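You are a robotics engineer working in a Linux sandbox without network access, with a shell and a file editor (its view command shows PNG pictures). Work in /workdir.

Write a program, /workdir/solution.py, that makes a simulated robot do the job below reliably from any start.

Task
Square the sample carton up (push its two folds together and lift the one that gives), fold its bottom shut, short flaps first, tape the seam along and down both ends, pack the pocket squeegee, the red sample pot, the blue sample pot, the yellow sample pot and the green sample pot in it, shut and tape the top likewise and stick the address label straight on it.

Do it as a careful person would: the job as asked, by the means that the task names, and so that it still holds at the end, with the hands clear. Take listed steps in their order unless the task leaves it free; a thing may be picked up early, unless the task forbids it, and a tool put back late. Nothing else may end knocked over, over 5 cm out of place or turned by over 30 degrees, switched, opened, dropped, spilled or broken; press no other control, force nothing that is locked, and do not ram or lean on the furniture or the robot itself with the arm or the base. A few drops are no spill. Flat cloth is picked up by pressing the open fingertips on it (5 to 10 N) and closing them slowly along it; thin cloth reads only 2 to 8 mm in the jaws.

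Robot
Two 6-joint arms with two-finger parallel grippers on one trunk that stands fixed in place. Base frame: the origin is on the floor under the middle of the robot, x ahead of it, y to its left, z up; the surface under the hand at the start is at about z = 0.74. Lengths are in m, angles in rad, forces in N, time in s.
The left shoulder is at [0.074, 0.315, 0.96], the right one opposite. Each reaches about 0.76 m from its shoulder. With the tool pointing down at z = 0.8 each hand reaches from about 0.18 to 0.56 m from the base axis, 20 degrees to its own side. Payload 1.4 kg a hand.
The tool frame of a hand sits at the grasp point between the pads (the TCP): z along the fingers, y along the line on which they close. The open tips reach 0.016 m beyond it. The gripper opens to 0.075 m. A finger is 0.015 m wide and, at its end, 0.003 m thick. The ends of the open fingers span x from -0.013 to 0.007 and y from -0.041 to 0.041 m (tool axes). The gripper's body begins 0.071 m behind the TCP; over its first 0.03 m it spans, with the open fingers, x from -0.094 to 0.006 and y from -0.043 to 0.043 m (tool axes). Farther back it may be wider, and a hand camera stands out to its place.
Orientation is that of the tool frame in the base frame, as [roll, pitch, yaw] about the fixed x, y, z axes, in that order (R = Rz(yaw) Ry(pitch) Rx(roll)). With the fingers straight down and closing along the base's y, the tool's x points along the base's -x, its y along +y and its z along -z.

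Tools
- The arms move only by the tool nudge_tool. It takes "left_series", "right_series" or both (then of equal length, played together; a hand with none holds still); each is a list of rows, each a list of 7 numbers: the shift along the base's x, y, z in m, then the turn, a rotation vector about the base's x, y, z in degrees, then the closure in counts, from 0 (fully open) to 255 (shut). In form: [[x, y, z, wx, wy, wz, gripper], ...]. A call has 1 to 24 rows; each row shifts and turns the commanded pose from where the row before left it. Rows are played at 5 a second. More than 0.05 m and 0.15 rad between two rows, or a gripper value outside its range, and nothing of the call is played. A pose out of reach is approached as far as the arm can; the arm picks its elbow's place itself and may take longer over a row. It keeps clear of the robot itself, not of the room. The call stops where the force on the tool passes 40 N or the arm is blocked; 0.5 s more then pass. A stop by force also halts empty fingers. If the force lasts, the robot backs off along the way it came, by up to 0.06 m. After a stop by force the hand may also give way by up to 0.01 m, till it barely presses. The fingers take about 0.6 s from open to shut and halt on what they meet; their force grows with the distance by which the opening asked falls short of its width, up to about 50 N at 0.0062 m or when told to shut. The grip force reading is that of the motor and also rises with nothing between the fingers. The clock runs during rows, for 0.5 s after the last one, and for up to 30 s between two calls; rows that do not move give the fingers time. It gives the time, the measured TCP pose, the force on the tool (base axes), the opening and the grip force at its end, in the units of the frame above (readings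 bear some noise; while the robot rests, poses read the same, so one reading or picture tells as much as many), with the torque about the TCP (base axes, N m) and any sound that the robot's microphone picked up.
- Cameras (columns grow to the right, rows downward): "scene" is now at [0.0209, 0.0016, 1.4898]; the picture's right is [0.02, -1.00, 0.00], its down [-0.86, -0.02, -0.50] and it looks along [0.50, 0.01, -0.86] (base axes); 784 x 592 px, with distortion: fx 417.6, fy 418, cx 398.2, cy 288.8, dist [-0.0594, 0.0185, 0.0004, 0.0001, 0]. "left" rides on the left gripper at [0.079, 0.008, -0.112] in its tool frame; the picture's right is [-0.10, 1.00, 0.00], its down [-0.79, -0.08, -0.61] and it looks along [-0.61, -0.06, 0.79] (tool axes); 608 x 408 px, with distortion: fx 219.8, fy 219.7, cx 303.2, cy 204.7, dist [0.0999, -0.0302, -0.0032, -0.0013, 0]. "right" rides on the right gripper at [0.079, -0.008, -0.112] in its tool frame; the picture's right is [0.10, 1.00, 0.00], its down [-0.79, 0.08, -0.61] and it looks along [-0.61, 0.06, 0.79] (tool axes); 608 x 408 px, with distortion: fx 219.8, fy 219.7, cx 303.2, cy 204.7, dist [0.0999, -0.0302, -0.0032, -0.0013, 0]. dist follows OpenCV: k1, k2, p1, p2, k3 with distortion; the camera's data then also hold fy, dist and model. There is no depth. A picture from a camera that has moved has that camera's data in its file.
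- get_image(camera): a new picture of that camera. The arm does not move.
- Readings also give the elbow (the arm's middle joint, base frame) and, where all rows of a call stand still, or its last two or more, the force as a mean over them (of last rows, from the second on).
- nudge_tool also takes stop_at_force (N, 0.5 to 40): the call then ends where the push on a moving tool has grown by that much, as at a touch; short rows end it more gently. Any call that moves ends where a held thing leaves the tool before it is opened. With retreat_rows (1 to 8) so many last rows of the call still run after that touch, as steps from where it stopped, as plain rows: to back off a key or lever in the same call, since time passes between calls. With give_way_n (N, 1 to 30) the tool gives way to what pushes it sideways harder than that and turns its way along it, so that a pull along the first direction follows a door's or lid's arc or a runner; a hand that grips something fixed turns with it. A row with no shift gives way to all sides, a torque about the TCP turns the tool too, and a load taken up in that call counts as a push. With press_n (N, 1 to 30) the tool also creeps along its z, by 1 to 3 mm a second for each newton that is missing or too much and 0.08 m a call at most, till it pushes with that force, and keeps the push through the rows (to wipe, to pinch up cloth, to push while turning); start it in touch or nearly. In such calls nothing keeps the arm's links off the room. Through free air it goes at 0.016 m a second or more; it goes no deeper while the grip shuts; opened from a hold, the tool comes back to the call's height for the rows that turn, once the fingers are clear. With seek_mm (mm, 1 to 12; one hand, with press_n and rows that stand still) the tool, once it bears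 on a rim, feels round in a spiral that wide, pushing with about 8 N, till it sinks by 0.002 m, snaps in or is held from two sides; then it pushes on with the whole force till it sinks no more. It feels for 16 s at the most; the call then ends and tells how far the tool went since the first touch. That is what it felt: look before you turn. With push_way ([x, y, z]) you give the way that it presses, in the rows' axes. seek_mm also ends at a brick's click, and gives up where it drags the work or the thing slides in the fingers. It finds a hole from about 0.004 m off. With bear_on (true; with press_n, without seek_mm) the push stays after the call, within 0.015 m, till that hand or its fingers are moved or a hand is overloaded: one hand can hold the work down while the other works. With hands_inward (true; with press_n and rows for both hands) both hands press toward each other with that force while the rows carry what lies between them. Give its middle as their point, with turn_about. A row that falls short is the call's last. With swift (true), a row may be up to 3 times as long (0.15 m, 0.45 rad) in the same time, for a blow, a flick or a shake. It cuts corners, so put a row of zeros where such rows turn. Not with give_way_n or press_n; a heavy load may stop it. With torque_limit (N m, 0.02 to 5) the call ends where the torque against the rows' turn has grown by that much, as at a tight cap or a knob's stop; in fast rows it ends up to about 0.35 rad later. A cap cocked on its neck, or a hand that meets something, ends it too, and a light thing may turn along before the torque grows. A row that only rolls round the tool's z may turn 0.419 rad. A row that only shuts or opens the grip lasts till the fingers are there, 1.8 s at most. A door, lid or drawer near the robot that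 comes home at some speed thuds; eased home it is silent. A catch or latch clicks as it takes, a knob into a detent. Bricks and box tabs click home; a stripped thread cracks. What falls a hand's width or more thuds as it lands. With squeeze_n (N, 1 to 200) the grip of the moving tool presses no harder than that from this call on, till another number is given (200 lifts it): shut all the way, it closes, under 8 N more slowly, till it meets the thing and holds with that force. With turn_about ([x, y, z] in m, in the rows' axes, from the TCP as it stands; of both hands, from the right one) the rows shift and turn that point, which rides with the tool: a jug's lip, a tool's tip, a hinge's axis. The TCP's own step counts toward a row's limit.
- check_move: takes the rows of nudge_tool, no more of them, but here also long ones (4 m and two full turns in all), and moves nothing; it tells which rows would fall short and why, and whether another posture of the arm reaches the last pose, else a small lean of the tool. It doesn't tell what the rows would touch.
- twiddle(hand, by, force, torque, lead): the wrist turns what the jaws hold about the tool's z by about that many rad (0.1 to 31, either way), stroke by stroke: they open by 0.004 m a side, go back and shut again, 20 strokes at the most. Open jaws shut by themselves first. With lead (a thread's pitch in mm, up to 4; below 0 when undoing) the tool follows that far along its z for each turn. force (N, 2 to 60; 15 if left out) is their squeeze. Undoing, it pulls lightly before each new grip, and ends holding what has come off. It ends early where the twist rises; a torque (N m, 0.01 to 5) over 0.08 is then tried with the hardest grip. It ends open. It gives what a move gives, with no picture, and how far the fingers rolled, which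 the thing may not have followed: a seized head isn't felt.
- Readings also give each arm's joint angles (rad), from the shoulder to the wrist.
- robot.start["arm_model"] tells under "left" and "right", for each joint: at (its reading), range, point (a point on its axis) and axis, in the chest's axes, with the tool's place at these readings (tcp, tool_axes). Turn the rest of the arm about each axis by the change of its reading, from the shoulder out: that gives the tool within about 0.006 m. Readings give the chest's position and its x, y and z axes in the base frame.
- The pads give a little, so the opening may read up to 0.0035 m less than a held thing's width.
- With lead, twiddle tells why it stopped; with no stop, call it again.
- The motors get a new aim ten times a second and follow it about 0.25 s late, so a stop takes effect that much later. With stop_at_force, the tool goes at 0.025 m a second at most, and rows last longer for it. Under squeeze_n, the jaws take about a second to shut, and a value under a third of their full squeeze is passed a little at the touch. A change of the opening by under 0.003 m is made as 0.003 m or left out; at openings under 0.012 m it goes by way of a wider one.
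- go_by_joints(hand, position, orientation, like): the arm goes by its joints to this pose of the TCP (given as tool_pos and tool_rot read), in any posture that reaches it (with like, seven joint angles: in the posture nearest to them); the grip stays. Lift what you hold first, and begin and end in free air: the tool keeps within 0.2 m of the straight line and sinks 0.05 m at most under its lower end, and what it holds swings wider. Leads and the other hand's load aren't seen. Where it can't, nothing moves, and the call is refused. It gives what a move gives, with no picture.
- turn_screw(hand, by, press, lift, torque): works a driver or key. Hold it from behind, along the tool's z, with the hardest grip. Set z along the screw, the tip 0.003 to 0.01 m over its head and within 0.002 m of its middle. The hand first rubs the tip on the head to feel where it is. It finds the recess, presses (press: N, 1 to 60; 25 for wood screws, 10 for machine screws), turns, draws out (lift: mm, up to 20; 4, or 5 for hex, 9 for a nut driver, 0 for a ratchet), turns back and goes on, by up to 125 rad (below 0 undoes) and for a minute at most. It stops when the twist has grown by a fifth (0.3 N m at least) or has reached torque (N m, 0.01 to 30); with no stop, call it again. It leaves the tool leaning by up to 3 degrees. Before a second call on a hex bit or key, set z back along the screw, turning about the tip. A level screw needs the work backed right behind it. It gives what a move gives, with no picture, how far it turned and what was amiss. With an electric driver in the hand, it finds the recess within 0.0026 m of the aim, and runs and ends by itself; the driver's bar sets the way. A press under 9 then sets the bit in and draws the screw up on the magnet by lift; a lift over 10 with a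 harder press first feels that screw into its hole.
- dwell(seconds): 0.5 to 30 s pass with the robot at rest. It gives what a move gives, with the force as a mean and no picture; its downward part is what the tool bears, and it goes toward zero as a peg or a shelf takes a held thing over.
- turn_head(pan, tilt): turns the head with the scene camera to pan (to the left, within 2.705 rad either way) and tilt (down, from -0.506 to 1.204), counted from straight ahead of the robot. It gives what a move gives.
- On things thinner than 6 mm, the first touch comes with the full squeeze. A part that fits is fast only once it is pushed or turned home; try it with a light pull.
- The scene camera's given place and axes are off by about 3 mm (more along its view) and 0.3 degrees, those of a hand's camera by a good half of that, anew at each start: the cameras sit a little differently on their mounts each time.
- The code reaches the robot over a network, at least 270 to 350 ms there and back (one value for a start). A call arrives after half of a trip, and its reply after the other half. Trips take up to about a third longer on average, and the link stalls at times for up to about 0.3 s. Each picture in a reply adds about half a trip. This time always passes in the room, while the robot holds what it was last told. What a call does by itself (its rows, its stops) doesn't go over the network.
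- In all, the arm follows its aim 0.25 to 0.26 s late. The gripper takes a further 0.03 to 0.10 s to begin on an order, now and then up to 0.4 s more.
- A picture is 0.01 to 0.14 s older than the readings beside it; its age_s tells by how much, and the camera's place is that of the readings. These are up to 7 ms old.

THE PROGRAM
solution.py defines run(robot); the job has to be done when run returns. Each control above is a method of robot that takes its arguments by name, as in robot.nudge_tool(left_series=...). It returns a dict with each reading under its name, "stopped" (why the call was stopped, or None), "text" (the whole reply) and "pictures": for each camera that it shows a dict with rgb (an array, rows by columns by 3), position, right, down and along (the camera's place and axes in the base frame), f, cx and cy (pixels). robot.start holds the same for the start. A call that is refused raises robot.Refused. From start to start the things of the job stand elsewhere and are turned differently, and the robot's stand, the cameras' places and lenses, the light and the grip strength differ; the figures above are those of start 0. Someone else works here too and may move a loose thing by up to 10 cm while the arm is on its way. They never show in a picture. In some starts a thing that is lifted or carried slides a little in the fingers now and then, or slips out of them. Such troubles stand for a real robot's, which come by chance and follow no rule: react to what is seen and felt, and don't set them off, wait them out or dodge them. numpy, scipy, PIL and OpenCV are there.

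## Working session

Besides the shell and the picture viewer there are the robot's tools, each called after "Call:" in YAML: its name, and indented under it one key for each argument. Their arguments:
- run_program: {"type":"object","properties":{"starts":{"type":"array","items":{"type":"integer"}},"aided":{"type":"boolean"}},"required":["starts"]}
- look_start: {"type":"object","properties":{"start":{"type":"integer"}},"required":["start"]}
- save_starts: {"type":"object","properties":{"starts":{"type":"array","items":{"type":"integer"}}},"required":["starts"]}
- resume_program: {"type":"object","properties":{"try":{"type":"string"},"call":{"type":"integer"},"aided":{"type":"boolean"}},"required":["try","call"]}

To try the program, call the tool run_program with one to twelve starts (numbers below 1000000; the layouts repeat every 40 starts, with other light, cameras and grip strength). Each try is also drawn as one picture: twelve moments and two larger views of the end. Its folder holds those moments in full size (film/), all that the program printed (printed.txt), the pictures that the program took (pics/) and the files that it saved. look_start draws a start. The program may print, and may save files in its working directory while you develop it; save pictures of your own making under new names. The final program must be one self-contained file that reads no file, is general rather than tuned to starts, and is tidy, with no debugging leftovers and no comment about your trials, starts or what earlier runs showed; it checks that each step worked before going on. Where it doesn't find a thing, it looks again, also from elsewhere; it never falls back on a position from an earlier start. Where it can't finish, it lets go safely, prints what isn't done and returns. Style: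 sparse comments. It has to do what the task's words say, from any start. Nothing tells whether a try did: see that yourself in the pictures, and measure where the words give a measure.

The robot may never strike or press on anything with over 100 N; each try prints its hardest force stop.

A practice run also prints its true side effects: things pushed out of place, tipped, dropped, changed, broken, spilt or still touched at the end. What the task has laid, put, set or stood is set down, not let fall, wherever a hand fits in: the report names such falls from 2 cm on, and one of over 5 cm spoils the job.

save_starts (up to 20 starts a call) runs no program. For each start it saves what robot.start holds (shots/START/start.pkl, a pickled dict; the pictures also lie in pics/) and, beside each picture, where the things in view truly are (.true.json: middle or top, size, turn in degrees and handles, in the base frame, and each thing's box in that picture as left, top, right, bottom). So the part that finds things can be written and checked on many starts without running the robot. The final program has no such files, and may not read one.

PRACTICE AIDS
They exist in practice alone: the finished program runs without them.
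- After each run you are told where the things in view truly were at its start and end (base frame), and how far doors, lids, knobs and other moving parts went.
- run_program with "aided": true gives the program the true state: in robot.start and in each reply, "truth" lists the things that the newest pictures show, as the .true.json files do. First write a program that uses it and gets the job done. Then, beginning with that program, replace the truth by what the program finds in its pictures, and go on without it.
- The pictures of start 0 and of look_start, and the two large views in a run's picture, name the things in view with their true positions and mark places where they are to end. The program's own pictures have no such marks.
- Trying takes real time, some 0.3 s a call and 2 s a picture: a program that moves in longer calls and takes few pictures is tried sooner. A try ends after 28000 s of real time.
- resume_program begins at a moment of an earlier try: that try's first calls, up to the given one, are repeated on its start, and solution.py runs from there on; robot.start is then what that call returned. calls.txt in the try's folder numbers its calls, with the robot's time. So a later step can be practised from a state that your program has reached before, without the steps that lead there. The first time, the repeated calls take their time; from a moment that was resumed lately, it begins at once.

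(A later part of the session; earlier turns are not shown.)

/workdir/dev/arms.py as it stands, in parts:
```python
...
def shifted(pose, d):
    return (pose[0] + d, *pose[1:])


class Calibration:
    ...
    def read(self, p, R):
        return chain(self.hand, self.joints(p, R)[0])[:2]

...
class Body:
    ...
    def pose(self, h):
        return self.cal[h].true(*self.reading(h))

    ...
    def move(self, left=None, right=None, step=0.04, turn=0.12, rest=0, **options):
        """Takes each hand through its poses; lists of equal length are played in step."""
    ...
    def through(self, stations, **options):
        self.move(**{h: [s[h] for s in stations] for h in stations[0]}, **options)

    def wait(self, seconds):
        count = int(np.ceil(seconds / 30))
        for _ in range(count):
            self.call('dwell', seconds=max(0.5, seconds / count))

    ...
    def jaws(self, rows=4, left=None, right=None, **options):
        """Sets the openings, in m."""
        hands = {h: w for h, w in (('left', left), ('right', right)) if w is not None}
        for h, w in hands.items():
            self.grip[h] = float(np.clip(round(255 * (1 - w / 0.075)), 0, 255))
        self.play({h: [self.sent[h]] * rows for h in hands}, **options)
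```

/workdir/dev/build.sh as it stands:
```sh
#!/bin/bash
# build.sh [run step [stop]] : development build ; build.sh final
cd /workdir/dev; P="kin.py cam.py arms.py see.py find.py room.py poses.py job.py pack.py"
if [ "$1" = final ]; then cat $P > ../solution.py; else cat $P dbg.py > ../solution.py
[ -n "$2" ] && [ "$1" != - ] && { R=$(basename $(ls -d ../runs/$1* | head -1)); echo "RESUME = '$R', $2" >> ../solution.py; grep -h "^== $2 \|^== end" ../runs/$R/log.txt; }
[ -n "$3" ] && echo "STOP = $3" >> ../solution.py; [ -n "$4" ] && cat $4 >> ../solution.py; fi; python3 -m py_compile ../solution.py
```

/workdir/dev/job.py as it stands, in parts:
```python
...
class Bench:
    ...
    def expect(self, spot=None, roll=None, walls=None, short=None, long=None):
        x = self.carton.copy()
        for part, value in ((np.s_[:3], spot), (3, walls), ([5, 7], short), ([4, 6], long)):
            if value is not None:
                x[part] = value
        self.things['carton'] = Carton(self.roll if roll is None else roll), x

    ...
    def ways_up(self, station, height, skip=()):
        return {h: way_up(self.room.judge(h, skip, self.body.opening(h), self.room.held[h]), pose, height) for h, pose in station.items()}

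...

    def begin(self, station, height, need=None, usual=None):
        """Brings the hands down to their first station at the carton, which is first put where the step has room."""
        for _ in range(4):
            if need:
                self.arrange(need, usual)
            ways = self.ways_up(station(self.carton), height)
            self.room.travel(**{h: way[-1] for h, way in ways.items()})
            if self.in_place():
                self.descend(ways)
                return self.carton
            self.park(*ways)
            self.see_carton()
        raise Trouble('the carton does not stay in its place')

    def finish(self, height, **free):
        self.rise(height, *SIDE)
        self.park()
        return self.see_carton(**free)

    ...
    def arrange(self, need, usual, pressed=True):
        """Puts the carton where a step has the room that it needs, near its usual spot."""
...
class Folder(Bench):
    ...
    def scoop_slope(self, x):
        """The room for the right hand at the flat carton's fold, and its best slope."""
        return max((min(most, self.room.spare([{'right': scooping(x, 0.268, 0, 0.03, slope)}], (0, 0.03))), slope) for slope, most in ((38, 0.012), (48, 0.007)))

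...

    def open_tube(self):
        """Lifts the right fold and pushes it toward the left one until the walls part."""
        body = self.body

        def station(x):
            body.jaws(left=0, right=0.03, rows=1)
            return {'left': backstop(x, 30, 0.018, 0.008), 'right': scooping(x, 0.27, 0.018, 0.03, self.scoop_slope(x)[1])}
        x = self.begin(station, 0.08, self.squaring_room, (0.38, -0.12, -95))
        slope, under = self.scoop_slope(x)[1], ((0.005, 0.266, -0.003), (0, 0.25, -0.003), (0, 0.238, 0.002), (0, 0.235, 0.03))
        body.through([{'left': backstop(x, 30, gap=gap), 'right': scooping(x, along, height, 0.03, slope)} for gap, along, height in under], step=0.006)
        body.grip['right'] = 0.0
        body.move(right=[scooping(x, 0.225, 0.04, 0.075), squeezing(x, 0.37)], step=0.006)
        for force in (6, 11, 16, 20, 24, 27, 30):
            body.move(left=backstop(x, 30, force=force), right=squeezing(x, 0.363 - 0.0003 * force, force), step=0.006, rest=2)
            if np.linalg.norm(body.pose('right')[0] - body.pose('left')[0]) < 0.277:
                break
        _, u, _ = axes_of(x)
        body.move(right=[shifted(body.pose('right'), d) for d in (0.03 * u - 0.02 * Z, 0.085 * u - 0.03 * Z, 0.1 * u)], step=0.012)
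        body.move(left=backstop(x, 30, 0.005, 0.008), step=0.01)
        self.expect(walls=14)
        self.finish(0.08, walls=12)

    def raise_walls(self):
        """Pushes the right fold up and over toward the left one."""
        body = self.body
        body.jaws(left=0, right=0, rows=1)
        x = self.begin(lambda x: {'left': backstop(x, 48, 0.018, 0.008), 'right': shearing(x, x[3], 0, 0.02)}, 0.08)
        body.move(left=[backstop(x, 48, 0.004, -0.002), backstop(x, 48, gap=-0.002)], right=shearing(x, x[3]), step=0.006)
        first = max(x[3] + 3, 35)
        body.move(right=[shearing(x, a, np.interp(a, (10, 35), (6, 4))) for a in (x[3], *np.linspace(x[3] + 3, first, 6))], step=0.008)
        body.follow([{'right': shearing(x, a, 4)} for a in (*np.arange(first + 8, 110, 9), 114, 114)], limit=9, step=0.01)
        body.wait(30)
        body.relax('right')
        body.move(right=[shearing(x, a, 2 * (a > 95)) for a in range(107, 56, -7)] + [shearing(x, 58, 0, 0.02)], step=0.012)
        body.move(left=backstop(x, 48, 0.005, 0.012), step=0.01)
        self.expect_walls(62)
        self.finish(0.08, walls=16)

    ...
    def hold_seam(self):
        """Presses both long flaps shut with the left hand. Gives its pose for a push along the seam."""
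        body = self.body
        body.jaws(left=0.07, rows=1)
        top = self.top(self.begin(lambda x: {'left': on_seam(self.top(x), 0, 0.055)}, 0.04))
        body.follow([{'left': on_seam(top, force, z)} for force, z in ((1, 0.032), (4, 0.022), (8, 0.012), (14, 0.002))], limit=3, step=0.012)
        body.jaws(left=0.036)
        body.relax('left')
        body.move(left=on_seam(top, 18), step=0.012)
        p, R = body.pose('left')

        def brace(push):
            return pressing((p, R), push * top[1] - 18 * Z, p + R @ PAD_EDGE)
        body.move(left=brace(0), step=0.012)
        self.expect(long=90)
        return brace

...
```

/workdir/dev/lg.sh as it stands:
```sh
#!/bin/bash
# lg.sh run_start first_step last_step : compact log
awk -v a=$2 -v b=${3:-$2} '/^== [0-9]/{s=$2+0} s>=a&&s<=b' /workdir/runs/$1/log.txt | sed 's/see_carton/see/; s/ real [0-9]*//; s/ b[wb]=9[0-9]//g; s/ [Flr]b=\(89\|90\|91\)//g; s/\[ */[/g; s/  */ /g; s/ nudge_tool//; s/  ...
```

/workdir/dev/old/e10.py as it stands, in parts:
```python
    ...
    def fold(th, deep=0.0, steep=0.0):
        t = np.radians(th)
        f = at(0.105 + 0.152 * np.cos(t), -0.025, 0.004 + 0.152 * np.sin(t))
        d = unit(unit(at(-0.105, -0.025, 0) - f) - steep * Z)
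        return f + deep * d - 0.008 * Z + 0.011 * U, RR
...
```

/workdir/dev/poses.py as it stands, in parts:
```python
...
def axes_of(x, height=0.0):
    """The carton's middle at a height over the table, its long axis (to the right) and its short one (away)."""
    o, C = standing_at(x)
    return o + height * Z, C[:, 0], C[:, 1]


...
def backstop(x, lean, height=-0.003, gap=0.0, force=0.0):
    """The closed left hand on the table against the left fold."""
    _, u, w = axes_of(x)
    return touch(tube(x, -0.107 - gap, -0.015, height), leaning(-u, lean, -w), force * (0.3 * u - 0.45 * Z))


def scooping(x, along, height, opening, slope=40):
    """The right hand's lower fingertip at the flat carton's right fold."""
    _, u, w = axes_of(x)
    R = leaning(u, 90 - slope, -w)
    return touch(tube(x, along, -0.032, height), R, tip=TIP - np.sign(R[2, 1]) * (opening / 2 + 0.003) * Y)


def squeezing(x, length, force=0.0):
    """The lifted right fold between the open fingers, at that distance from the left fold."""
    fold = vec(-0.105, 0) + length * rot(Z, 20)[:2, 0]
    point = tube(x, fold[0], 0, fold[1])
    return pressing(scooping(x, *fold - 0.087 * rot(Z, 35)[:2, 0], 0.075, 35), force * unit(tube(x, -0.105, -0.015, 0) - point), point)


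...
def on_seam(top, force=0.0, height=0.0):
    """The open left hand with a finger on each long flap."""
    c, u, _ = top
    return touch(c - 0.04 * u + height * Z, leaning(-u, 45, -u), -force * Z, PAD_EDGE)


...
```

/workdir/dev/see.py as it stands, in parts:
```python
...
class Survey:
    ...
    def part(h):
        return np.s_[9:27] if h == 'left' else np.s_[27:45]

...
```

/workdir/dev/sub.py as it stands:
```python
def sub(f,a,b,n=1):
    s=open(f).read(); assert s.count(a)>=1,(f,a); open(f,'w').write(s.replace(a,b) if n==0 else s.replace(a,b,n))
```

View /workdir/pics/b.png

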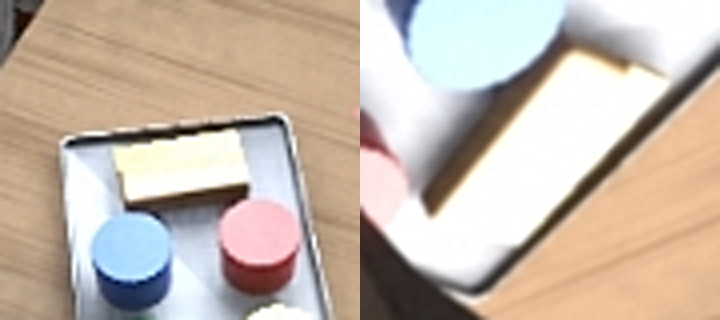

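Call:
run_program:
  starts: [1,13,8]
  aided: true

```text
start 1: the program ran to its end; ended at 371 s after 152 calls; force stops 0; side effects: none; picture: runs/069_start1/film.png
truly, at the start (base frame, m): sample carton middle [0.386, 0.077, 0.742], turned -105.0 degrees; pocket squeegee middle [0.378, 0.477, 0.755], turned -144.0 degrees; sample carton inside top [0.343, 0.089, 0.818], turned -105.0 degrees; red sample pot middle [0.457, 0.433, 0.765], turned -159.0 degrees; blue sample pot middle [0.385, 0.387, 0.765], turned -150.0 degrees; yellow sample pot middle [0.503, 0.362, 0.765], turned -141.0 degrees; green sample pot middle [0.431, 0.315, 0.765], turned -132.0 degrees; address label middle [0.534, -0.3, 0.815], turned -90.0 degrees; goods tray middle [0.421, 0.41, 0.746], turned -147.0 degrees; red tape gun middle [0.402, -0.464, 0.769], turned 22.0 degrees; sample carton left bottom flap middle [0.311, 0.128, 0.748], turned to 0.0 degrees (shut 90.0, open 0.0); label feeder middle [0.56, -0.3, 0.777], turned -90.0 degrees; sample carton left wall middle [0.393, 0.107, 0.748], turned to 2.0 degrees (shut 90.0, open 0.0); sample carton front bottom flap middle [0.3, 0.1, 0.742], turned to 0.0 degrees (shut 90.0, open 0.0); sample carton right wall middle [0.34, -0.097, 0.744], turned to 2.0 degrees (shut 90.0, open 0.0); sample carton right top flap middle [0.422, -0.118, 0.744], turned to -0.0 degrees (shut 90.0, open 0.0)
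truly, at the end (base frame, m): pocket squeegee middle [0.378, 0.477, 0.755], turned -144.0 degrees; sample carton inside top [0.305, -0.001, 0.818], turned -93.0 degrees; red sample pot middle [0.457, 0.433, 0.765], turned -159.0 degrees; blue sample pot middle [0.385, 0.387, 0.765], turned -150.0 degrees; yellow sample pot middle [0.503, 0.362, 0.765], turned -141.0 degrees; green sample pot middle [0.431, 0.315, 0.765], turned -132.0 degrees; address label middle [0.534, -0.3, 0.815], turned -90.0 degrees; red tape gun middle [0.402, -0.464, 0.769], turned 22.0 degrees; goods tray middle [0.421, 0.41, 0.746], turned -147.0 degrees; label feeder middle [0.56, -0.3, 0.777], turned -90.0 degrees; sample carton left bottom flap middle [0.27, 0.107, 0.819], turned to 0.0 degrees (shut 90.0, open 0.0); sample carton right bottom flap middle [0.259, -0.106, 0.818], turned to -0.0 degrees (shut 90.0, open 0.0); sample carton right wall middle [0.344, -0.111, 0.819], turned to 89.5 degrees (shut 90.0, open 0.0)
truly, parts that move: sample carton left bottom flap turns from 90 (shut) to 0 (open) degrees: 0 at the start, 0 to 0 on the way, 0 at the end; sample carton left wall turns from 90 (shut) to 0 (open) degrees: 2 at the start, 2 to 135 on the way, 89.5 at the end; sample carton front bottom flap turns from 90 (shut) to 0 (open) degrees: 0 at the start, 0 to 0 on the way, 0 at the end; sample carton right wall turns from 90 (shut) to 0 (open) degrees: 2 at the start, 2 to 135 on the way, 89.5 at the end; sample carton right top flap turns from 90 (shut) to 0 (open) degrees: -0 at the start, -0 to 0.6 on the way, 0.5 at the end; sample carton back wall turns from 90 (shut) to 0 (open) degrees: 178 at the start, 45 to 178 on the way, 90.5 at the end; sample carton back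 bottom flap turns from 90 (shut) to 0 (open) degrees: 0 at the start, 0 to 0 on the way, 0 at the end; sample carton right bottom flap turns from 90 (shut) to 0 (open) degrees: -0 at the start, -0 to -0 on the way, -0 at the end

start 13: the program ran to its end; ended at 1413 s after 568 calls; force stops 0; side effects: none; picture: runs/069_start13/film.png
truly, at the start (base frame, m): pocket squeegee middle [0.393, 0.201, 0.755], turned -85.0 degrees; sample carton inside top [0.305, -0.09, 0.818], turned -91.0 degrees; red sample pot middle [0.471, 0.246, 0.765], turned -100.0 degrees; blue sample pot middle [0.473, 0.16, 0.765], turned -91.0 degrees; yellow sample pot middle [0.556, 0.249, 0.765], turned -82.0 degrees; green sample pot middle [0.558, 0.163, 0.765], turned -73.0 degrees; address label middle [0.43, -0.466, 0.815], turned -110.0 degrees; sample carton left bottom flap middle [0.266, -0.059, 0.748], turned to 0.0 degrees (shut 90.0, open 0.0); sample carton front bottom flap middle [0.261, -0.089, 0.742], turned to 0.0 degrees (shut 90.0, open 0.0); sample carton left wall middle [0.351, -0.06, 0.748], turned to 2.0 degrees (shut 90.0, open 0.0); sample carton back bottom flap middle [0.258, -0.238, 0.751], turned to 0.0 degrees (shut 90.0, open 0.0); sample carton back wall middle [0.347, -0.24, 0.751], turned to 178.0 degrees (shut 90.0, open 0.0); sample carton left top flap middle [0.436, -0.062, 0.748], turned to 0.0 degrees (shut 90.0, open 0.0); sample carton front top flap middle [0.439, -0.092, 0.742], turned to 0.0 degrees (shut 90.0, open 0.0); sample carton back top flap middle [0.435, -0.242, 0.751], turned to 0.0 degrees (shut 90.0, open 0.0); goods tray middle [0.472, 0.203, 0.746], turned -88.0 degrees
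truly, at the end (base frame, m): sample carton middle [0.32, -0.06, 0.742], turned -86.0 degrees; pocket squeegee middle [0.393, 0.201, 0.755], turned -85.0 degrees; sample carton inside top [0.276, -0.063, 0.818], turned -86.0 degrees; red sample pot middle [0.471, 0.246, 0.765], turned -100.0 degrees; blue sample pot middle [0.473, 0.16, 0.765], turned -91.0 degrees; yellow sample pot middle [0.556, 0.249, 0.765], turned -82.0 degrees; green sample pot middle [0.558, 0.163, 0.765], turned -73.0 degrees; address label middle [0.43, -0.466, 0.815], turned -110.0 degrees; red tape gun middle [0.36, -0.633, 0.769], turned -3.0 degrees; label feeder middle [0.454, -0.475, 0.777], turned -110.0 degrees; sample carton right bottom flap middle [0.244, -0.172, 0.819], turned to -0.2 degrees (shut 90.0, open 0.0); sample carton right wall middle [0.329, -0.166, 0.819], turned to 90.5 degrees (shut 90.0, open 0.0); sample carton right top flap middle [0.413, -0.159, 0.819], turned to 0.0 degrees (shut 90.0, open 0.0); goods tray middle [0.472, 0.203, 0.746], turned -88.0 degrees
truly, parts that move: sample carton left bottom flap turns from 90 (shut) to 0 (open) degrees: 0 at the start, 0 to 0.4 on the way, 0.3 at the end; sample carton front bottom flap turns from 90 (shut) to 0 (open) degrees: 0 at the start, 0 to 1 on the way, 1 at the end; sample carton left wall turns from 90 (shut) to 0 (open) degrees: 2 at the start, 2 to 135 on the way, 90.5 at the end; sample carton back bottom flap turns from 90 (shut) to 0 (open) degrees: 0 at the start, 0 to 0.5 on the way, 0.4 at the end; sample carton back wall turns from 90 (shut) to 0 (open) degrees: 178 at the start, 45 to 178 on the way, 89.5 at the end; sample carton left top flap turns from 90 (shut) to 0 (open) degrees: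 0 at the start, 0 to 3.3 on the way, 1.4 at the end; sample carton front top flap turns from 90 (shut) to 0 (open) degrees: 0 at the start, 0 to 1.2 on the way, 1.1 at the end; sample carton back top flap turns from 90 (shut) to 0 (open) degrees: 0 at the start, 0 to 0.5 on the way, 0.5 at the end

start 8: the program ran to its end; ended at 359 s after 152 calls; force stops 0; side effects: none; picture: runs/069_start8/film.png
truly, at the start (base frame, m): sample carton middle [0.542, -0.137, 0.742], turned -93.0 degrees; pocket squeegee middle [0.519, 0.109, 0.755], turned 16.0 degrees; sample carton inside top [0.497, -0.134, 0.818], turned -93.0 degrees; red sample pot middle [0.459, 0.176, 0.765], turned 1.0 degrees; blue sample pot middle [0.543, 0.196, 0.765], turned 10.0 degrees; yellow sample pot middle [0.439, 0.259, 0.765], turned 19.0 degrees; green sample pot middle [0.523, 0.279, 0.765], turned 28.0 degrees; address label middle [0.684, -0.45, 0.815], turned -90.0 degrees; sample carton left bottom flap middle [0.459, -0.102, 0.748], turned to 0.0 degrees (shut 90.0, open 0.0); sample carton front bottom flap middle [0.453, -0.132, 0.742], turned to 0.0 degrees (shut 90.0, open 0.0); sample carton back bottom flap middle [0.445, -0.282, 0.751], turned to 0.0 degrees (shut 90.0, open 0.0); sample carton left wall middle [0.544, -0.107, 0.748], turned to 2.0 degrees (shut 90.0, open 0.0); sample carton back wall middle [0.533, -0.287, 0.751], turned to 178.0 degrees (shut 90.0, open 0.0); sample carton left top flap middle [0.628, -0.112, 0.748], turned to 0.0 degrees (shut 90.0, open 0.0); sample carton front top flap middle [0.631, -0.142, 0.742], turned to 0.0 degrees (shut 90.0, open 0.0); goods tray middle [0.501, 0.186, 0.746], turned 13.0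 degrees
truly, at the end (base frame, m): sample carton middle [0.404, -0.154, 0.742], turned -89.0 degrees; pocket squeegee middle [0.519, 0.109, 0.755], turned 16.0 degrees; sample carton inside top [0.359, -0.155, 0.818], turned -89.0 degrees; red sample pot middle [0.459, 0.176, 0.765], turned 1.0 degrees; blue sample pot middle [0.543, 0.196, 0.765], turned 10.0 degrees; yellow sample pot middle [0.439, 0.259, 0.765], turned 19.0 degrees; green sample pot middle [0.523, 0.279, 0.765], turned 28.0 degrees; address label middle [0.684, -0.45, 0.815], turned -90.0 degrees; sample carton right bottom flap middle [0.321, -0.261, 0.819], turned to -0.0 degrees (shut 90.0, open 0.0); sample carton right wall middle [0.406, -0.259, 0.819], turned to 91.5 degrees (shut 90.0, open 0.0); red tape gun middle [0.544, -0.584, 0.769], turned 10.0 degrees; sample carton back bottom flap middle [0.315, -0.152, 0.895], turned to 0.0 degrees (shut 90.0, open 0.0); sample carton right top flap middle [0.491, -0.257, 0.819], turned to 0.3 degrees (shut 90.0, open 0.0); sample carton back wall middle [0.403, -0.15, 0.895], turned to 88.5 degrees (shut 90.0, open 0.0); sample carton front bottom flap middle [0.315, -0.157, 0.742], turned to 0.1 degrees (shut 90.0, open 0.0); sample carton back top flap middle [0.492, -0.148, 0.895], turned to 0.0 degrees (shut 90.0, open 0.0)
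truly, parts that move: sample carton left bottom flap turns from 90 (shut) to 0 (open) degrees: 0 at the start, 0 to 0 on the way, 0 at the end; sample carton front bottom flap turns from 90 (shut) to 0 (open) degrees: 0 at the start, 0 to 0.1 on the way, 0.1 at the end; sample carton back bottom flap turns from 90 (shut) to 0 (open) degrees: 0 at the start, 0 to 0 on the way, 0 at the end; sample carton left wall turns from 90 (shut) to 0 (open) degrees: 2 at the start, 2 to 135 on the way, 91.5 at the end; sample carton back wall turns from 90 (shut) to 0 (open) degrees: 178 at the start, 45 to 178 on the way, 88.5 at the end; sample carton left top flap turns from 90 (shut) to 0 (open) degrees: 0 at the start, 0 to 2.1 on the way, 1.4 at the end; sample carton front top flap turns from 90 (shut) to 0 (open) degrees: 0 at the start, 0 to 0.3 on the way, 0.3 at the end; sample carton back top flap turns from 90 (shut) to 0 (open) degrees: 0 at the start, 0 to 0 on the way, 0 at the end
```

```bash
cd /workdir/dev; for r in 069_start1 069_start13 069_start8; do echo $r; W=110 ./lg.sh $r 1 | head -9; grep "play open_tube" ../runs/$r/trace.txt | sed -n '1,10p' | sed 's/.*| l//; s/\[ */[/g; s/  */ /g; s/ w[0-9]*//g' ; done
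```

```text
069_start1
== 1 square the carton call 47 t=110
 #65 see [350 -48 -94.3 2.0 0 0 0 0] 1.02 | T 
 arranged [350 -48 -94.3] need 12 stand 32 clamp 24
 #85 see [348 -44 -95.0 12.5 0 0 0 0] 0.81 | T 
 #108 see [352 -1 -95.9 64.2 0 0 0 0] 0.88 | T 
 #132 look [364 84 796] -93.2 bw=45 lw=135 rw=135
 #137 see [346 -0 -93.3 93.5 0 0 0 0] 0.88 | T 
 #147 look lw=85
 #152 see [346 -4 -93.2 89.9 0 0 0 0] 0.88 | T rw=90
 [346 145 754] lag [0 3 3] 0d F [-2 1 3] | r [302 -208 790] lag [-1 -1 -4] 0d F [-1 -1 -2] 
 [346 145 754] lag [0 3 3] 0d F [-2 2 4] | r [308 -133 857] lag [-1 -2 -2] 1d F [2 -2 0] 
 [346 145 754] lag [0 3 3] 0d F [1 3 7] | r [308 -129 855] lag [-1 -5 -1] 1d F [0 -11 3] 
 [346 146 754] lag [0 3 3] 0d F [0 5 8] | r [308 -128 854] lag [-2 -6 -1] 1d F [-1 -15 6] 
 [346 145 754] lag [0 3 3] 0d F [0 6 10] | r [307 -122 851] lag [-3 -1 -4] 1d F [-1 -13 3] 
 [346 145 754] lag [0 3 3] 0d F [0 8 13] | r [306 -121 844] lag [-4 -1 -10] 2d F [1 -14 3] 
 [346 145 754] lag [-1 3 3] 0d F [0 8 13] | r [306 -120 841] lag [-4 -1 -13] 3d F [-1 -16 3] 
 [346 145 754] lag [-1 3 3] 0d F [0 10 15] | r [306 -119 839] lag [-4 -2 -15] 3d F [-2 -17 1] 
 [346 145 754] lag [-1 2 3] 0d F [0 10 17] | r [305 -117 834] lag [-5 0 -20] 5d F [-4 -15 3] 
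 [346 145 754] lag [-1 2 3] 0d F [0 10 16] | r [294 -214 832] lag [-4 2 -2] 1d F [2 -1 -3] 
069_start13
== 1 square the carton call 45 t=108
 #64 see [340 -99 -86.6 2.0 0 0 0 0] 0.97 | T [342 -100 746] -86.5 bw=178
 arranged [340 -99 -86.6] need 3 stand 28 clamp 16
 #79 see [340 -93 -86.7 0.9 0 0 0 0] 0.93 | T [342 -94 746] -86.9 bw=178
 arranged [340 -93 -86.7] need 3 stand 22 clamp 17
 #94 see [340 -88 -87.2 0.4 0 0 0 0] 0.92 | T [342 -89 746] -87.3 bw=178
 arranged [340 -88 -87.2] need 3 stand 17 clamp 19
 #109 see [339 -84 -87.7 1.5 0 0 0 0] 0.90 | T [341 -86 746] -87.7 bw=178
 #124 see [337 -84 -85.6 2.0 0 0 0 0] 0.90 | T [340 -85 746] -85.8 bw=178
 [309 96 755] lag [-1 7 4] 1d F [-2 5 7] | r [319 -265 789] lag [5 -7 -5] 2d F [2 -3 -1] 
 [309 96 755] lag [-1 7 4] 1d F [-2 6 8] | r [309 -188 856] lag [-1 -1 -3] 0d F [0 1 1] 
 [309 96 755] lag [-1 6 4] 1d F [-2 6 8] | r [303 -171 857] lag [-7 8 1] 3d F [-2 0 0] 
 [309 96 755] lag [-1 6 4] 1d F [1 8 11] | r [299 -163 859] lag [-11 15 3] 4d F [0 0 1] 
 [309 96 755] lag [-1 6 4] 1d F [-1 9 13] | r [292 -155 860] lag [-17 21 5] 7d F [-1 0 0] 
 [309 95 755] lag [-1 6 4] 1d F [-1 10 14] | r [296 -253 858] lag [-1 2 -2] 1d F [0 0 -1] 
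 [307 98 756] lag [-3 0 -3] 1d F [2 0 -2] | r [296 -253 858] lag [-1 2 -2] 1d F [1 1 -1] 
 [311 101 755] lag [0 5 4] 0d F [-1 5 5] | r [317 -260 785] lag [3 -8 -8] 2d F [1 -3 -3] 
 [311 101 755] lag [0 5 4] 0d F [0 3 5] | r [309 -181 855] lag [-1 0 -4] 1d F [3 -1 -1] 
 [311 101 755] lag [0 5 4] 0d F [-1 8 9] | r [303 -165 856] lag [-7 8 0] 2d F [2 -1 0] 
069_start8
== 1 square the carton call 45 t=98
 #68 see [411 -206 -87.8 2.0 0 0 0 0] 1.05 | T [412 -206 746] -88.1 bw=178
 arranged [411 -206 -87.8] need 10 stand 23 clamp 68
 !! #83 open_tube<square_up<attempt right margin 0.04 at 2/3 j4
 #87 see [410 -203 -87.6 10.0 0 0 0 0] 0.81 | T [413 -203 756] -87.7 bw=171
 #111 see [410 -159 -88.3 66.3 0 0 0 0] 0.82 | T [412 -159 812] -89.0 bw=114
 #133 look [411 -81 796] -89.5 bw=45 lw=135 rw=135
 #138 see [402 -150 -88.2 92.4 0 0 0 0] 0.89 | T [404 -150 818] 98.1 bw=87
 #147 look [404 -156 818] -90.0 lw=89
 [387 -16 755] lag [2 1 4] 0d F [0 1 4] | r [382 -376 784] lag [0 -7 -10] 1d F [2 -3 -2] 
 [387 -15 755] lag [2 1 4] 0d F [0 1 3] | r [377 -295 854] lag [-2 -2 -5] 1d F [-5 3 0] 
 [387 -15 755] lag [2 1 4] 0d F [0 3 5] | r [376 -288 853] lag [-3 -2 -3] 1d F [1 -9 3] 
 [387 -16 755] lag [2 1 4] 0d F [1 5 8] | r [375 -286 854] lag [-4 -2 -2] 1d F [1 -13 4] 
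 [387 -16 754] lag [1 1 4] 0d F [0 6 9] | r [375 -286 853] lag [-4 -3 -2] 1d F [2 -17 5] 
 [387 -16 754] lag [1 1 3] 0d F [-1 7 11] | r [373 -280 849] lag [-6 2 -6] 1d F [0 -16 3] 
 [386 -16 754] lag [1 1 3] 0d F [-1 9 12] | r [374 -278 842] lag [-5 2 -13] 1d F [3 -20 3] 
 [386 -16 754] lag [1 1 3] 0d F [-1 10 14] | r [374 -278 837] lag [-5 2 -17] 2d F [2 -20 3] 
 [386 -16 754] lag [1 1 3] 0d F [0 10 13] | r [378 -376 828] lag [1 2 -9] 1d F [-3 3 0] 
 [384 -10 756] lag [-1 -1 -3] 1d F [1 -2 -2] | r [378 -376 828] lag [1 2 -8] 1d F [0 0 -1] 
```

```bash
cd /workdir/dev; cat > /tmp/e.py <<'EOF'
from sub import sub
sub('poses.py','''def scooping(x, along, height, opening, slope=40):
    """The right hand's lower fingertip at the flat carton's right fold."""''','''def scooping(x, along, height, slope):
    """The open right hand's lower fingertip at the flat carton's right fold."""''')
sub('poses.py','''np.sign(R[2, 1]) * (opening / 2 + 0.003) * Y)''','''np.sign(R[2, 1]) * 0.0405 * Y)''')
sub('poses.py','''[:2, 0], 0.075, 35), force''','''[:2, 0], 35), force''')
sub('job.py','''scooping(x, 0.268, 0, 0.03, slope)}], (0, 0.03))), slope) for slope, most in ((38, 0.012), (48, 0.007)))''','''scooping(x, 0.268, 0, slope)}], (0, 0.075))), slope) for slope, most in ((36, 0.012), (45, 0.007)))''')
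s=open('job.py').read(); a=s.index("    def open_tube"); b=s.index("    def raise_walls")
s=s[:a]+'''    def open_tube(self):
        """Lifts the right fold and pushes it toward the left one until the walls part."""
        body, spans = self.body, []

        def station(x, gap=0.008, along=0.27, height=0.018):
            return {'left': backstop(x, 30, height if gap else -0.003, gap), 'right': scooping(x, along, height, self.scoop_slope(x)[1])}
        self.arrange(self.squaring_room, (0.38, -0.12, -95))
        body.jaws(left=0, right=0.075, rows=1)
        x = self.begin(station, 0.08)
        body.through([station(x, *under) for under in ((0.005, 0.266, -0.003), (0, 0.25, -0.003), (0, 0.236, 0.002), (0, 0.225, 0.03))], step=0.006)
        body.move(right=squeezing(x, 0.37), step=0.006)
        for force in (6, 11, 16, 20, 24, 27, 30):
            body.move(left=backstop(x, 30, force=force), right=squeezing(x, 0.363 - 0.0003 * force, force), step=0.006, rest=2)
            spans.append(np.linalg.norm(body.pose('right')[0] - body.pose('left')[0]))
            if spans[0] - spans[-1] > 0.008:
                break
        body.wait(3)
        _, u, _ = axes_of(x)
        body.move(right=[shifted(body.pose('right'), d) for d in (0.03 * u - 0.02 * Z, 0.085 * u - 0.03 * Z, 0.1 * u)], step=0.012)
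        body.move(left=backstop(x, 30, 0.005, 0.008), step=0.01)
        self.expect(walls=14)
        self.finish(0.08, walls=12)

'''+s[b:]
open('job.py','w').write(s)
EOF
./r /tmp/e.py; ./r p1.py 13 33 8 1 2
```

```text
13 e212 p530 |sq 340,-137,-95:7 |tp 391,-179,-58:16 |pk 380,-25,-76:13 |tp 365,-171,-65:12 |lb 410,-90,-90:12 8 (36, 9) 10s
33 e216 p551 |sq 322,-9,-91:11 |tp 417,-51,-46:4 |pk 380,-25,-76:12 |tp 418,-71,-53:-5 |lb 365,-40,-90:16 7 (28, 22) 13s
 8 e314 p724 |sq 393,-207,-91:12 |tp 465,-114,-49:14 |pk 389,-32,-61:12 |tp 440,-90,-47:15 |lb 455,-90,-90:22 8 (28, 9) 5s
 1 e218 p578 |sq 348,-76,-96:12 |tp 430,-130,-53:12 |pk 380,-25,-76:13 |tp 415,-82,-55:6 |lb 410,-60,-90:39 8 (28, 9) 6s
 2 e214 p568 |sq 340,-78,-96:8 |tp 430,-130,-53:12 |pk 380,-25,-76:13 |tp 407,-108,-57:11 |lb 365,-40,-90:24 7 (28, 22) 6s
```

```bash
cd /workdir/dev; cat > /tmp/e.py <<'EOF'
from sub import sub
import re
sub('job.py','''    def begin(self, station, height, need=None, usual=None):''','''    def begin(self, station, height, need=None, usual=None, **openings):''')
sub('job.py','''            ways = self.ways_up(station(self.carton), height)
''','''            poses = station(self.carton)
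            self.body.jaws(rows=1, **{h: openings.get(h, 0) for h in poses})
            ways = self.ways_up(poses, height)
''')
sub('job.py','''        self.arrange(self.squaring_room, (0.38, -0.12, -95))
        body.jaws(left=0, right=0.075, rows=1)
        x = self.begin(station, 0.08)
''','''        x = self.begin(station, 0.08, self.squaring_room, (0.38, -0.12, -95), right=0.075)
''')
sub('job.py','''        body.jaws(left=0.07, rows=1)
        top = self.top(self.begin(lambda x: {'left': on_seam(self.top(x), 0, 0.055)}, 0.04))''','''        top = self.top(self.begin(lambda x: {'left': on_seam(self.top(x), 0, 0.055)}, 0.04, left=0.07))''')
for f in ('job.py','pack.py'):
    s=open(f).read(); s,n=re.subn(r' *(self\.)?body\.jaws\(left=0, right=0, rows=1\)\n','',s); print(n); open(f,'w').write(s)
EOF
./r /tmp/e.py; ./build.sh - 0 99
```

```text
6
1
```

Call:
run_program:
  starts: [40,43,44,46,47,49,50,51,53,54,55,57]
  aided: true

```text
start 40: the program ran to its end; ended at 267 s after 121 calls; force stops 0; side effects: none; picture: runs/070_start40/film.png
truly, at the start (base frame, m): sample carton middle [0.377, -0.039, 0.742], turned -111.0 degrees; pocket squeegee middle [0.518, 0.367, 0.755], turned 152.0 degrees; sample carton inside top [0.336, -0.023, 0.818], turned -111.0 degrees; red sample pot middle [0.514, 0.278, 0.765], turned 137.0 degrees; blue sample pot middle [0.44, 0.322, 0.765], turned 146.0 degrees; yellow sample pot middle [0.471, 0.205, 0.765], turned 155.0 degrees; green sample pot middle [0.397, 0.248, 0.765], turned 164.0 degrees; address label middle [0.484, -0.4, 0.815], turned -90.0 degrees; sample carton back wall middle [0.324, -0.179, 0.751], turned to 178.0 degrees (shut 90.0, open 0.0); sample carton left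 wall middle [0.388, -0.011, 0.748], turned to 2.0 degrees (shut 90.0, open 0.0); sample carton front bottom flap middle [0.294, -0.007, 0.742], turned to 0.0 degrees (shut 90.0, open 0.0); sample carton back bottom flap middle [0.241, -0.147, 0.751], turned to 0.0 degrees (shut 90.0, open 0.0); sample carton left bottom flap middle [0.309, 0.02, 0.748], turned to 0.0 degrees (shut 90.0, open 0.0); sample carton front top flap middle [0.46, -0.071, 0.742], turned to 0.0 degrees (shut 90.0, open 0.0); sample carton back top flap middle [0.407, -0.211, 0.751], turned to 0.0 degrees (shut 90.0, open 0.0); sample carton left top flap middle [0.468, -0.041, 0.748], turned to 0.0 degrees (shut 90.0, open 0.0)
truly, at the end (base frame, m): pocket squeegee middle [0.518, 0.367, 0.755], turned 152.0 degrees; sample carton inside top [0.336, -0.023, 0.818], turned -111.0 degrees; red sample pot middle [0.514, 0.278, 0.765], turned 137.0 degrees; blue sample pot middle [0.44, 0.322, 0.765], turned 146.0 degrees; yellow sample pot middle [0.471, 0.205, 0.765], turned 155.0 degrees; green sample pot middle [0.397, 0.248, 0.765], turned 164.0 degrees; address label middle [0.484, -0.4, 0.815], turned -90.0 degrees; red tape gun middle [0.342, -0.54, 0.769], turned -2.0 degrees; label feeder middle [0.51, -0.4, 0.777], turned -90.0 degrees; goods tray middle [0.477, 0.3, 0.746], turned 149.0 degrees; sample carton right top flap middle [0.393, -0.237, 0.744], turned to -0.0 degrees (shut 90.0, open 0.0); sample carton back top flap middle [0.407, -0.211, 0.751], turned to 0.0 degrees (shut 90.0, open 0.0); sample carton back wall middle [0.324, -0.179, 0.751], turned to 178.0 degrees (shut 90.0, open 0.0); sample carton back bottom flap middle [0.241, -0.147, 0.751], turned to 0.0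 degrees (shut 90.0, open 0.0)
truly, parts that move: sample carton back wall turns from 90 (shut) to 0 (open) degrees: 178 at the start, 178 to 178 on the way, 178 at the end; sample carton left wall turns from 90 (shut) to 0 (open) degrees: 2 at the start, 2 to 2 on the way, 2 at the end; sample carton front bottom flap turns from 90 (shut) to 0 (open) degrees: 0 at the start, 0 to 0 on the way, 0 at the end; sample carton back bottom flap turns from 90 (shut) to 0 (open) degrees: 0 at the start, 0 to 0 on the way, 0 at the end; sample carton left bottom flap turns from 90 (shut) to 0 (open) degrees: 0 at the start, 0 to 0 on the way, 0 at the end; sample carton front top flap turns from 90 (shut) to 0 (open) degrees: 0 at the start, 0 to 0 on the way, 0 at the end; sample carton back top flap turns from 90 (shut) to 0 (open) degrees: 0 at the start, 0 to 0 on the way, 0 at the end; sample carton left top flap turns from 90 (shut) to 0 (open) degrees: 0 at the start, 0 to 0 on the way, 0 at the end

start 43: the program ran to its end; ended at 2079 s after 900 calls; force stops 0; side effects: none; picture: runs/070_start43/film.png
truly, at the start (base frame, m): sample carton middle [0.448, -0.046, 0.742], turned -96.0 degrees; pocket squeegee middle [0.521, 0.208, 0.755], turned 9.0 degrees; sample carton inside top [0.403, -0.041, 0.818], turned -96.0 degrees; red sample pot middle [0.47, 0.282, 0.765], turned -6.0 degrees; blue sample pot middle [0.556, 0.292, 0.765], turned 3.0 degrees; yellow sample pot middle [0.461, 0.367, 0.765], turned 12.0 degrees; green sample pot middle [0.546, 0.376, 0.765], turned 21.0 degrees; address label middle [0.634, -0.4, 0.815], turned -90.0 degrees; sample carton left bottom flap middle [0.366, -0.006, 0.748], turned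 to 0.0 degrees (shut 90.0, open 0.0); sample carton front bottom flap middle [0.359, -0.036, 0.742], turned to 0.0 degrees (shut 90.0, open 0.0); sample carton back bottom flap middle [0.343, -0.185, 0.751], turned to 0.0 degrees (shut 90.0, open 0.0); sample carton left wall middle [0.451, -0.016, 0.748], turned to 2.0 degrees (shut 90.0, open 0.0); sample carton back wall middle [0.431, -0.195, 0.751], turned to 178.0 degrees (shut 90.0, open 0.0); sample carton left top flap middle [0.535, -0.025, 0.748], turned to 0.0 degrees (shut 90.0, open 0.0); sample carton front top flap middle [0.536, -0.055, 0.742], turned to 0.0 degrees (shut 90.0, open 0.0); sample carton back top flap middle [0.519, -0.204, 0.751], turned to 0.0 degrees (shut 90.0, open 0.0)
truly, at the end (base frame, m): sample carton middle [0.485, -0.062, 0.792], turned -93.0 degrees; address label middle [0.38, -0.063, 0.845], turned -2.0 degrees; red tape gun middle [0.494, -0.576, 0.769], turned 23.0 degrees; goods tray middle [0.513, 0.287, 0.746], turned 6.0 degrees; sample carton right wall middle [0.403, -0.169, 0.792], turned to 87.6 degrees (shut 90.0, open 0.0); sample carton right top flap middle [0.404, -0.13, 0.839], turned to 89.9 degrees (shut 90.0, open 0.0)
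truly, parts that move: sample carton left bottom flap turns from 90 (shut) to 0 (open) degrees: 0 at the start, 0 to 149 on the way, 89.7 at the end; sample carton front bottom flap turns from 90 (shut) to 0 (open) degrees: 0 at the start, 0 to 90.4 on the way, 90 at the end; sample carton back bottom flap turns from 90 (shut) to 0 (open) degrees: 0 at the start, 0 to 90.4 on the way, 90.2 at the end; sample carton left wall turns from 90 (shut) to 0 (open) degrees: 2 at the start, 2 to 135 on the way, 87.6 at the end; sample carton back wall turns from 90 (shut) to 0 (open) degrees: 178 at the start, 45 to 178 on the way, 92.4 at the end; sample carton left top flap turns from 90 (shut) to 0 (open) degrees: 0 at the start, -47.6 to 150.2 on the way, 91.2 at the end; sample carton front top flap turns from 90 (shut) to 0 (open) degrees: 0 at the start, -2.3 to 90.4 on the way, 90.2 at the end; sample carton back top flap turns from 90 (shut) to 0 (open) degrees: 0 at the start, -2 to 90.4 on the way, 90.2 at the end

start 44: the program ran to its end; ended at 2236 s after 1020 calls; force stops 0; side effects: none; picture: runs/070_start44/film.png
truly, at the start (base frame, m): sample carton middle [0.406, -0.065, 0.742], turned -123.0 degrees; pocket squeegee middle [0.517, 0.255, 0.755], turned 124.0 degrees; sample carton inside top [0.369, -0.041, 0.818], turned -123.0 degrees; red sample pot middle [0.471, 0.178, 0.765], turned 109.0 degrees; blue sample pot middle [0.427, 0.252, 0.765], turned 118.0 degrees; yellow sample pot middle [0.397, 0.135, 0.765], turned 127.0 degrees; green sample pot middle [0.354, 0.209, 0.765], turned 136.0 degrees; address label middle [0.534, -0.45, 0.815], turned -90.0 degrees; sample carton back bottom flap middle [0.25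, -0.142, 0.751], turned to 0.0 degrees (shut 90.0, open 0.0); sample carton back wall middle [0.325, -0.191, 0.751], turned to 178.0 degrees (shut 90.0, open 0.0); sample carton front bottom flap middle [0.332, -0.017, 0.742], turned to 0.0 degrees (shut 90.0, open 0.0); sample carton left bottom flap middle [0.352, 0.006, 0.748], turned to 0.0 degrees (shut 90.0, open 0.0); sample carton left wall middle [0.423, -0.04, 0.748], turned to 2.0 degrees (shut 90.0, open 0.0); sample carton back top flap middle [0.399, -0.239, 0.751], turned to 0.0 degrees (shut 90.0, open 0.0); sample carton front top flap middle [0.481, -0.114, 0.742], turned to 0.0 degrees (shut 90.0, open 0.0); sample carton left top flap middle [0.494, -0.086, 0.748], turned to 0.0 degrees (shut 90.0, open 0.0)
truly, at the end (base frame, m): sample carton middle [0.486, -0.064, 0.792], turned -93.0 degrees; address label middle [0.381, -0.06, 0.845], turned -2.0 degrees; red tape gun middle [0.39, -0.619, 0.769], turned 12.0 degrees; label feeder middle [0.56, -0.45, 0.777], turned -90.0 degrees; sample carton right wall middle [0.403, -0.169, 0.792], turned to 87.5 degrees (shut 90.0, open 0.0); goods tray middle [0.449, 0.215, 0.746], turned 121.0 degrees; sample carton right top flap middle [0.403, -0.131, 0.839], turned to 89.9 degrees (shut 90.0, open 0.0)
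truly, parts that move: sample carton back bottom flap turns from 90 (shut) to 0 (open) degrees: 0 at the start, -0.1 to 90.4 on the way, 90.2 at the end; sample carton back wall turns from 90 (shut) to 0 (open) degrees: 178 at the start, 45 to 178 on the way, 92.5 at the end; sample carton front bottom flap turns from 90 (shut) to 0 (open) degrees: 0 at the start, 0 to 90.4 on the way, 90 at the end; sample carton left bottom flap turns from 90 (shut) to 0 (open) degrees: 0 at the start, 0 to 150.3 on the way, 89.7 at the end; sample carton left wall turns from 90 (shut) to 0 (open) degrees: 2 at the start, 2 to 135 on the way, 87.5 at the end; sample carton back top flap turns from 90 (shut) to 0 (open) degrees: 0 at the start, -1.6 to 90.4 on the way, 90.3 at the end; sample carton front top flap turns from 90 (shut) to 0 (open) degrees: 0 at the start, -2 to 90.4 on the way, 90.2 at the end; sample carton left top flap turns from 90 (shut) to 0 (open) degrees: 0 at the start, -44.7 to 150.4 on the way, 91.3 at the end

start 46: the program ran to its end; ended at 580 s after 299 calls; force stops 4, the hardest at 53 N; side effects: none; picture: runs/070_start46/film.png
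truly, at the start (base frame, m): sample carton middle [0.452, -0.03, 0.742], turned -65.0 degrees; pocket squeegee middle [0.518, 0.208, 0.755], turned 92.0 degrees; sample carton inside top [0.412, -0.049, 0.818], turned -65.0 degrees; red sample pot middle [0.438, 0.167, 0.765], turned 77.0 degrees; blue sample pot middle [0.44, 0.253, 0.765], turned 86.0 degrees; yellow sample pot middle [0.353, 0.169, 0.765], turned 95.0 degrees; green sample pot middle [0.355, 0.255, 0.765], turned 104.0 degrees; address label middle [0.586, -0.378, 0.815], turned -94.0 degrees; sample carton left bottom flap middle [0.362, -0.039, 0.748], turned to 0.0 degrees (shut 90.0, open 0.0); sample carton front bottom flap middle [0.372, -0.068, 0.742], turned to 0.0 degrees (shut 90.0, open 0.0); sample carton back bottom flap middle [0.435, -0.203, 0.751], turned to 0.0 degrees (shut 90.0, open 0.0); sample carton left wall middle [0.439, -0.003, 0.748], turned to 2.0 degrees (shut 90.0, open 0.0); sample carton back wall middle [0.516, -0.166, 0.751], turned to 178.0 degrees (shut 90.0, open 0.0); sample carton left top flap middle [0.516, 0.033, 0.748], turned to 0.0 degrees (shut 90.0, open 0.0); sample carton front top flap middle [0.533, 0.008, 0.742], turned to 0.0 degrees (shut 90.0, open 0.0); sample carton back top flap middle [0.596, -0.128, 0.751], turned to 0.0 degrees (shut 90.0, open 0.0)
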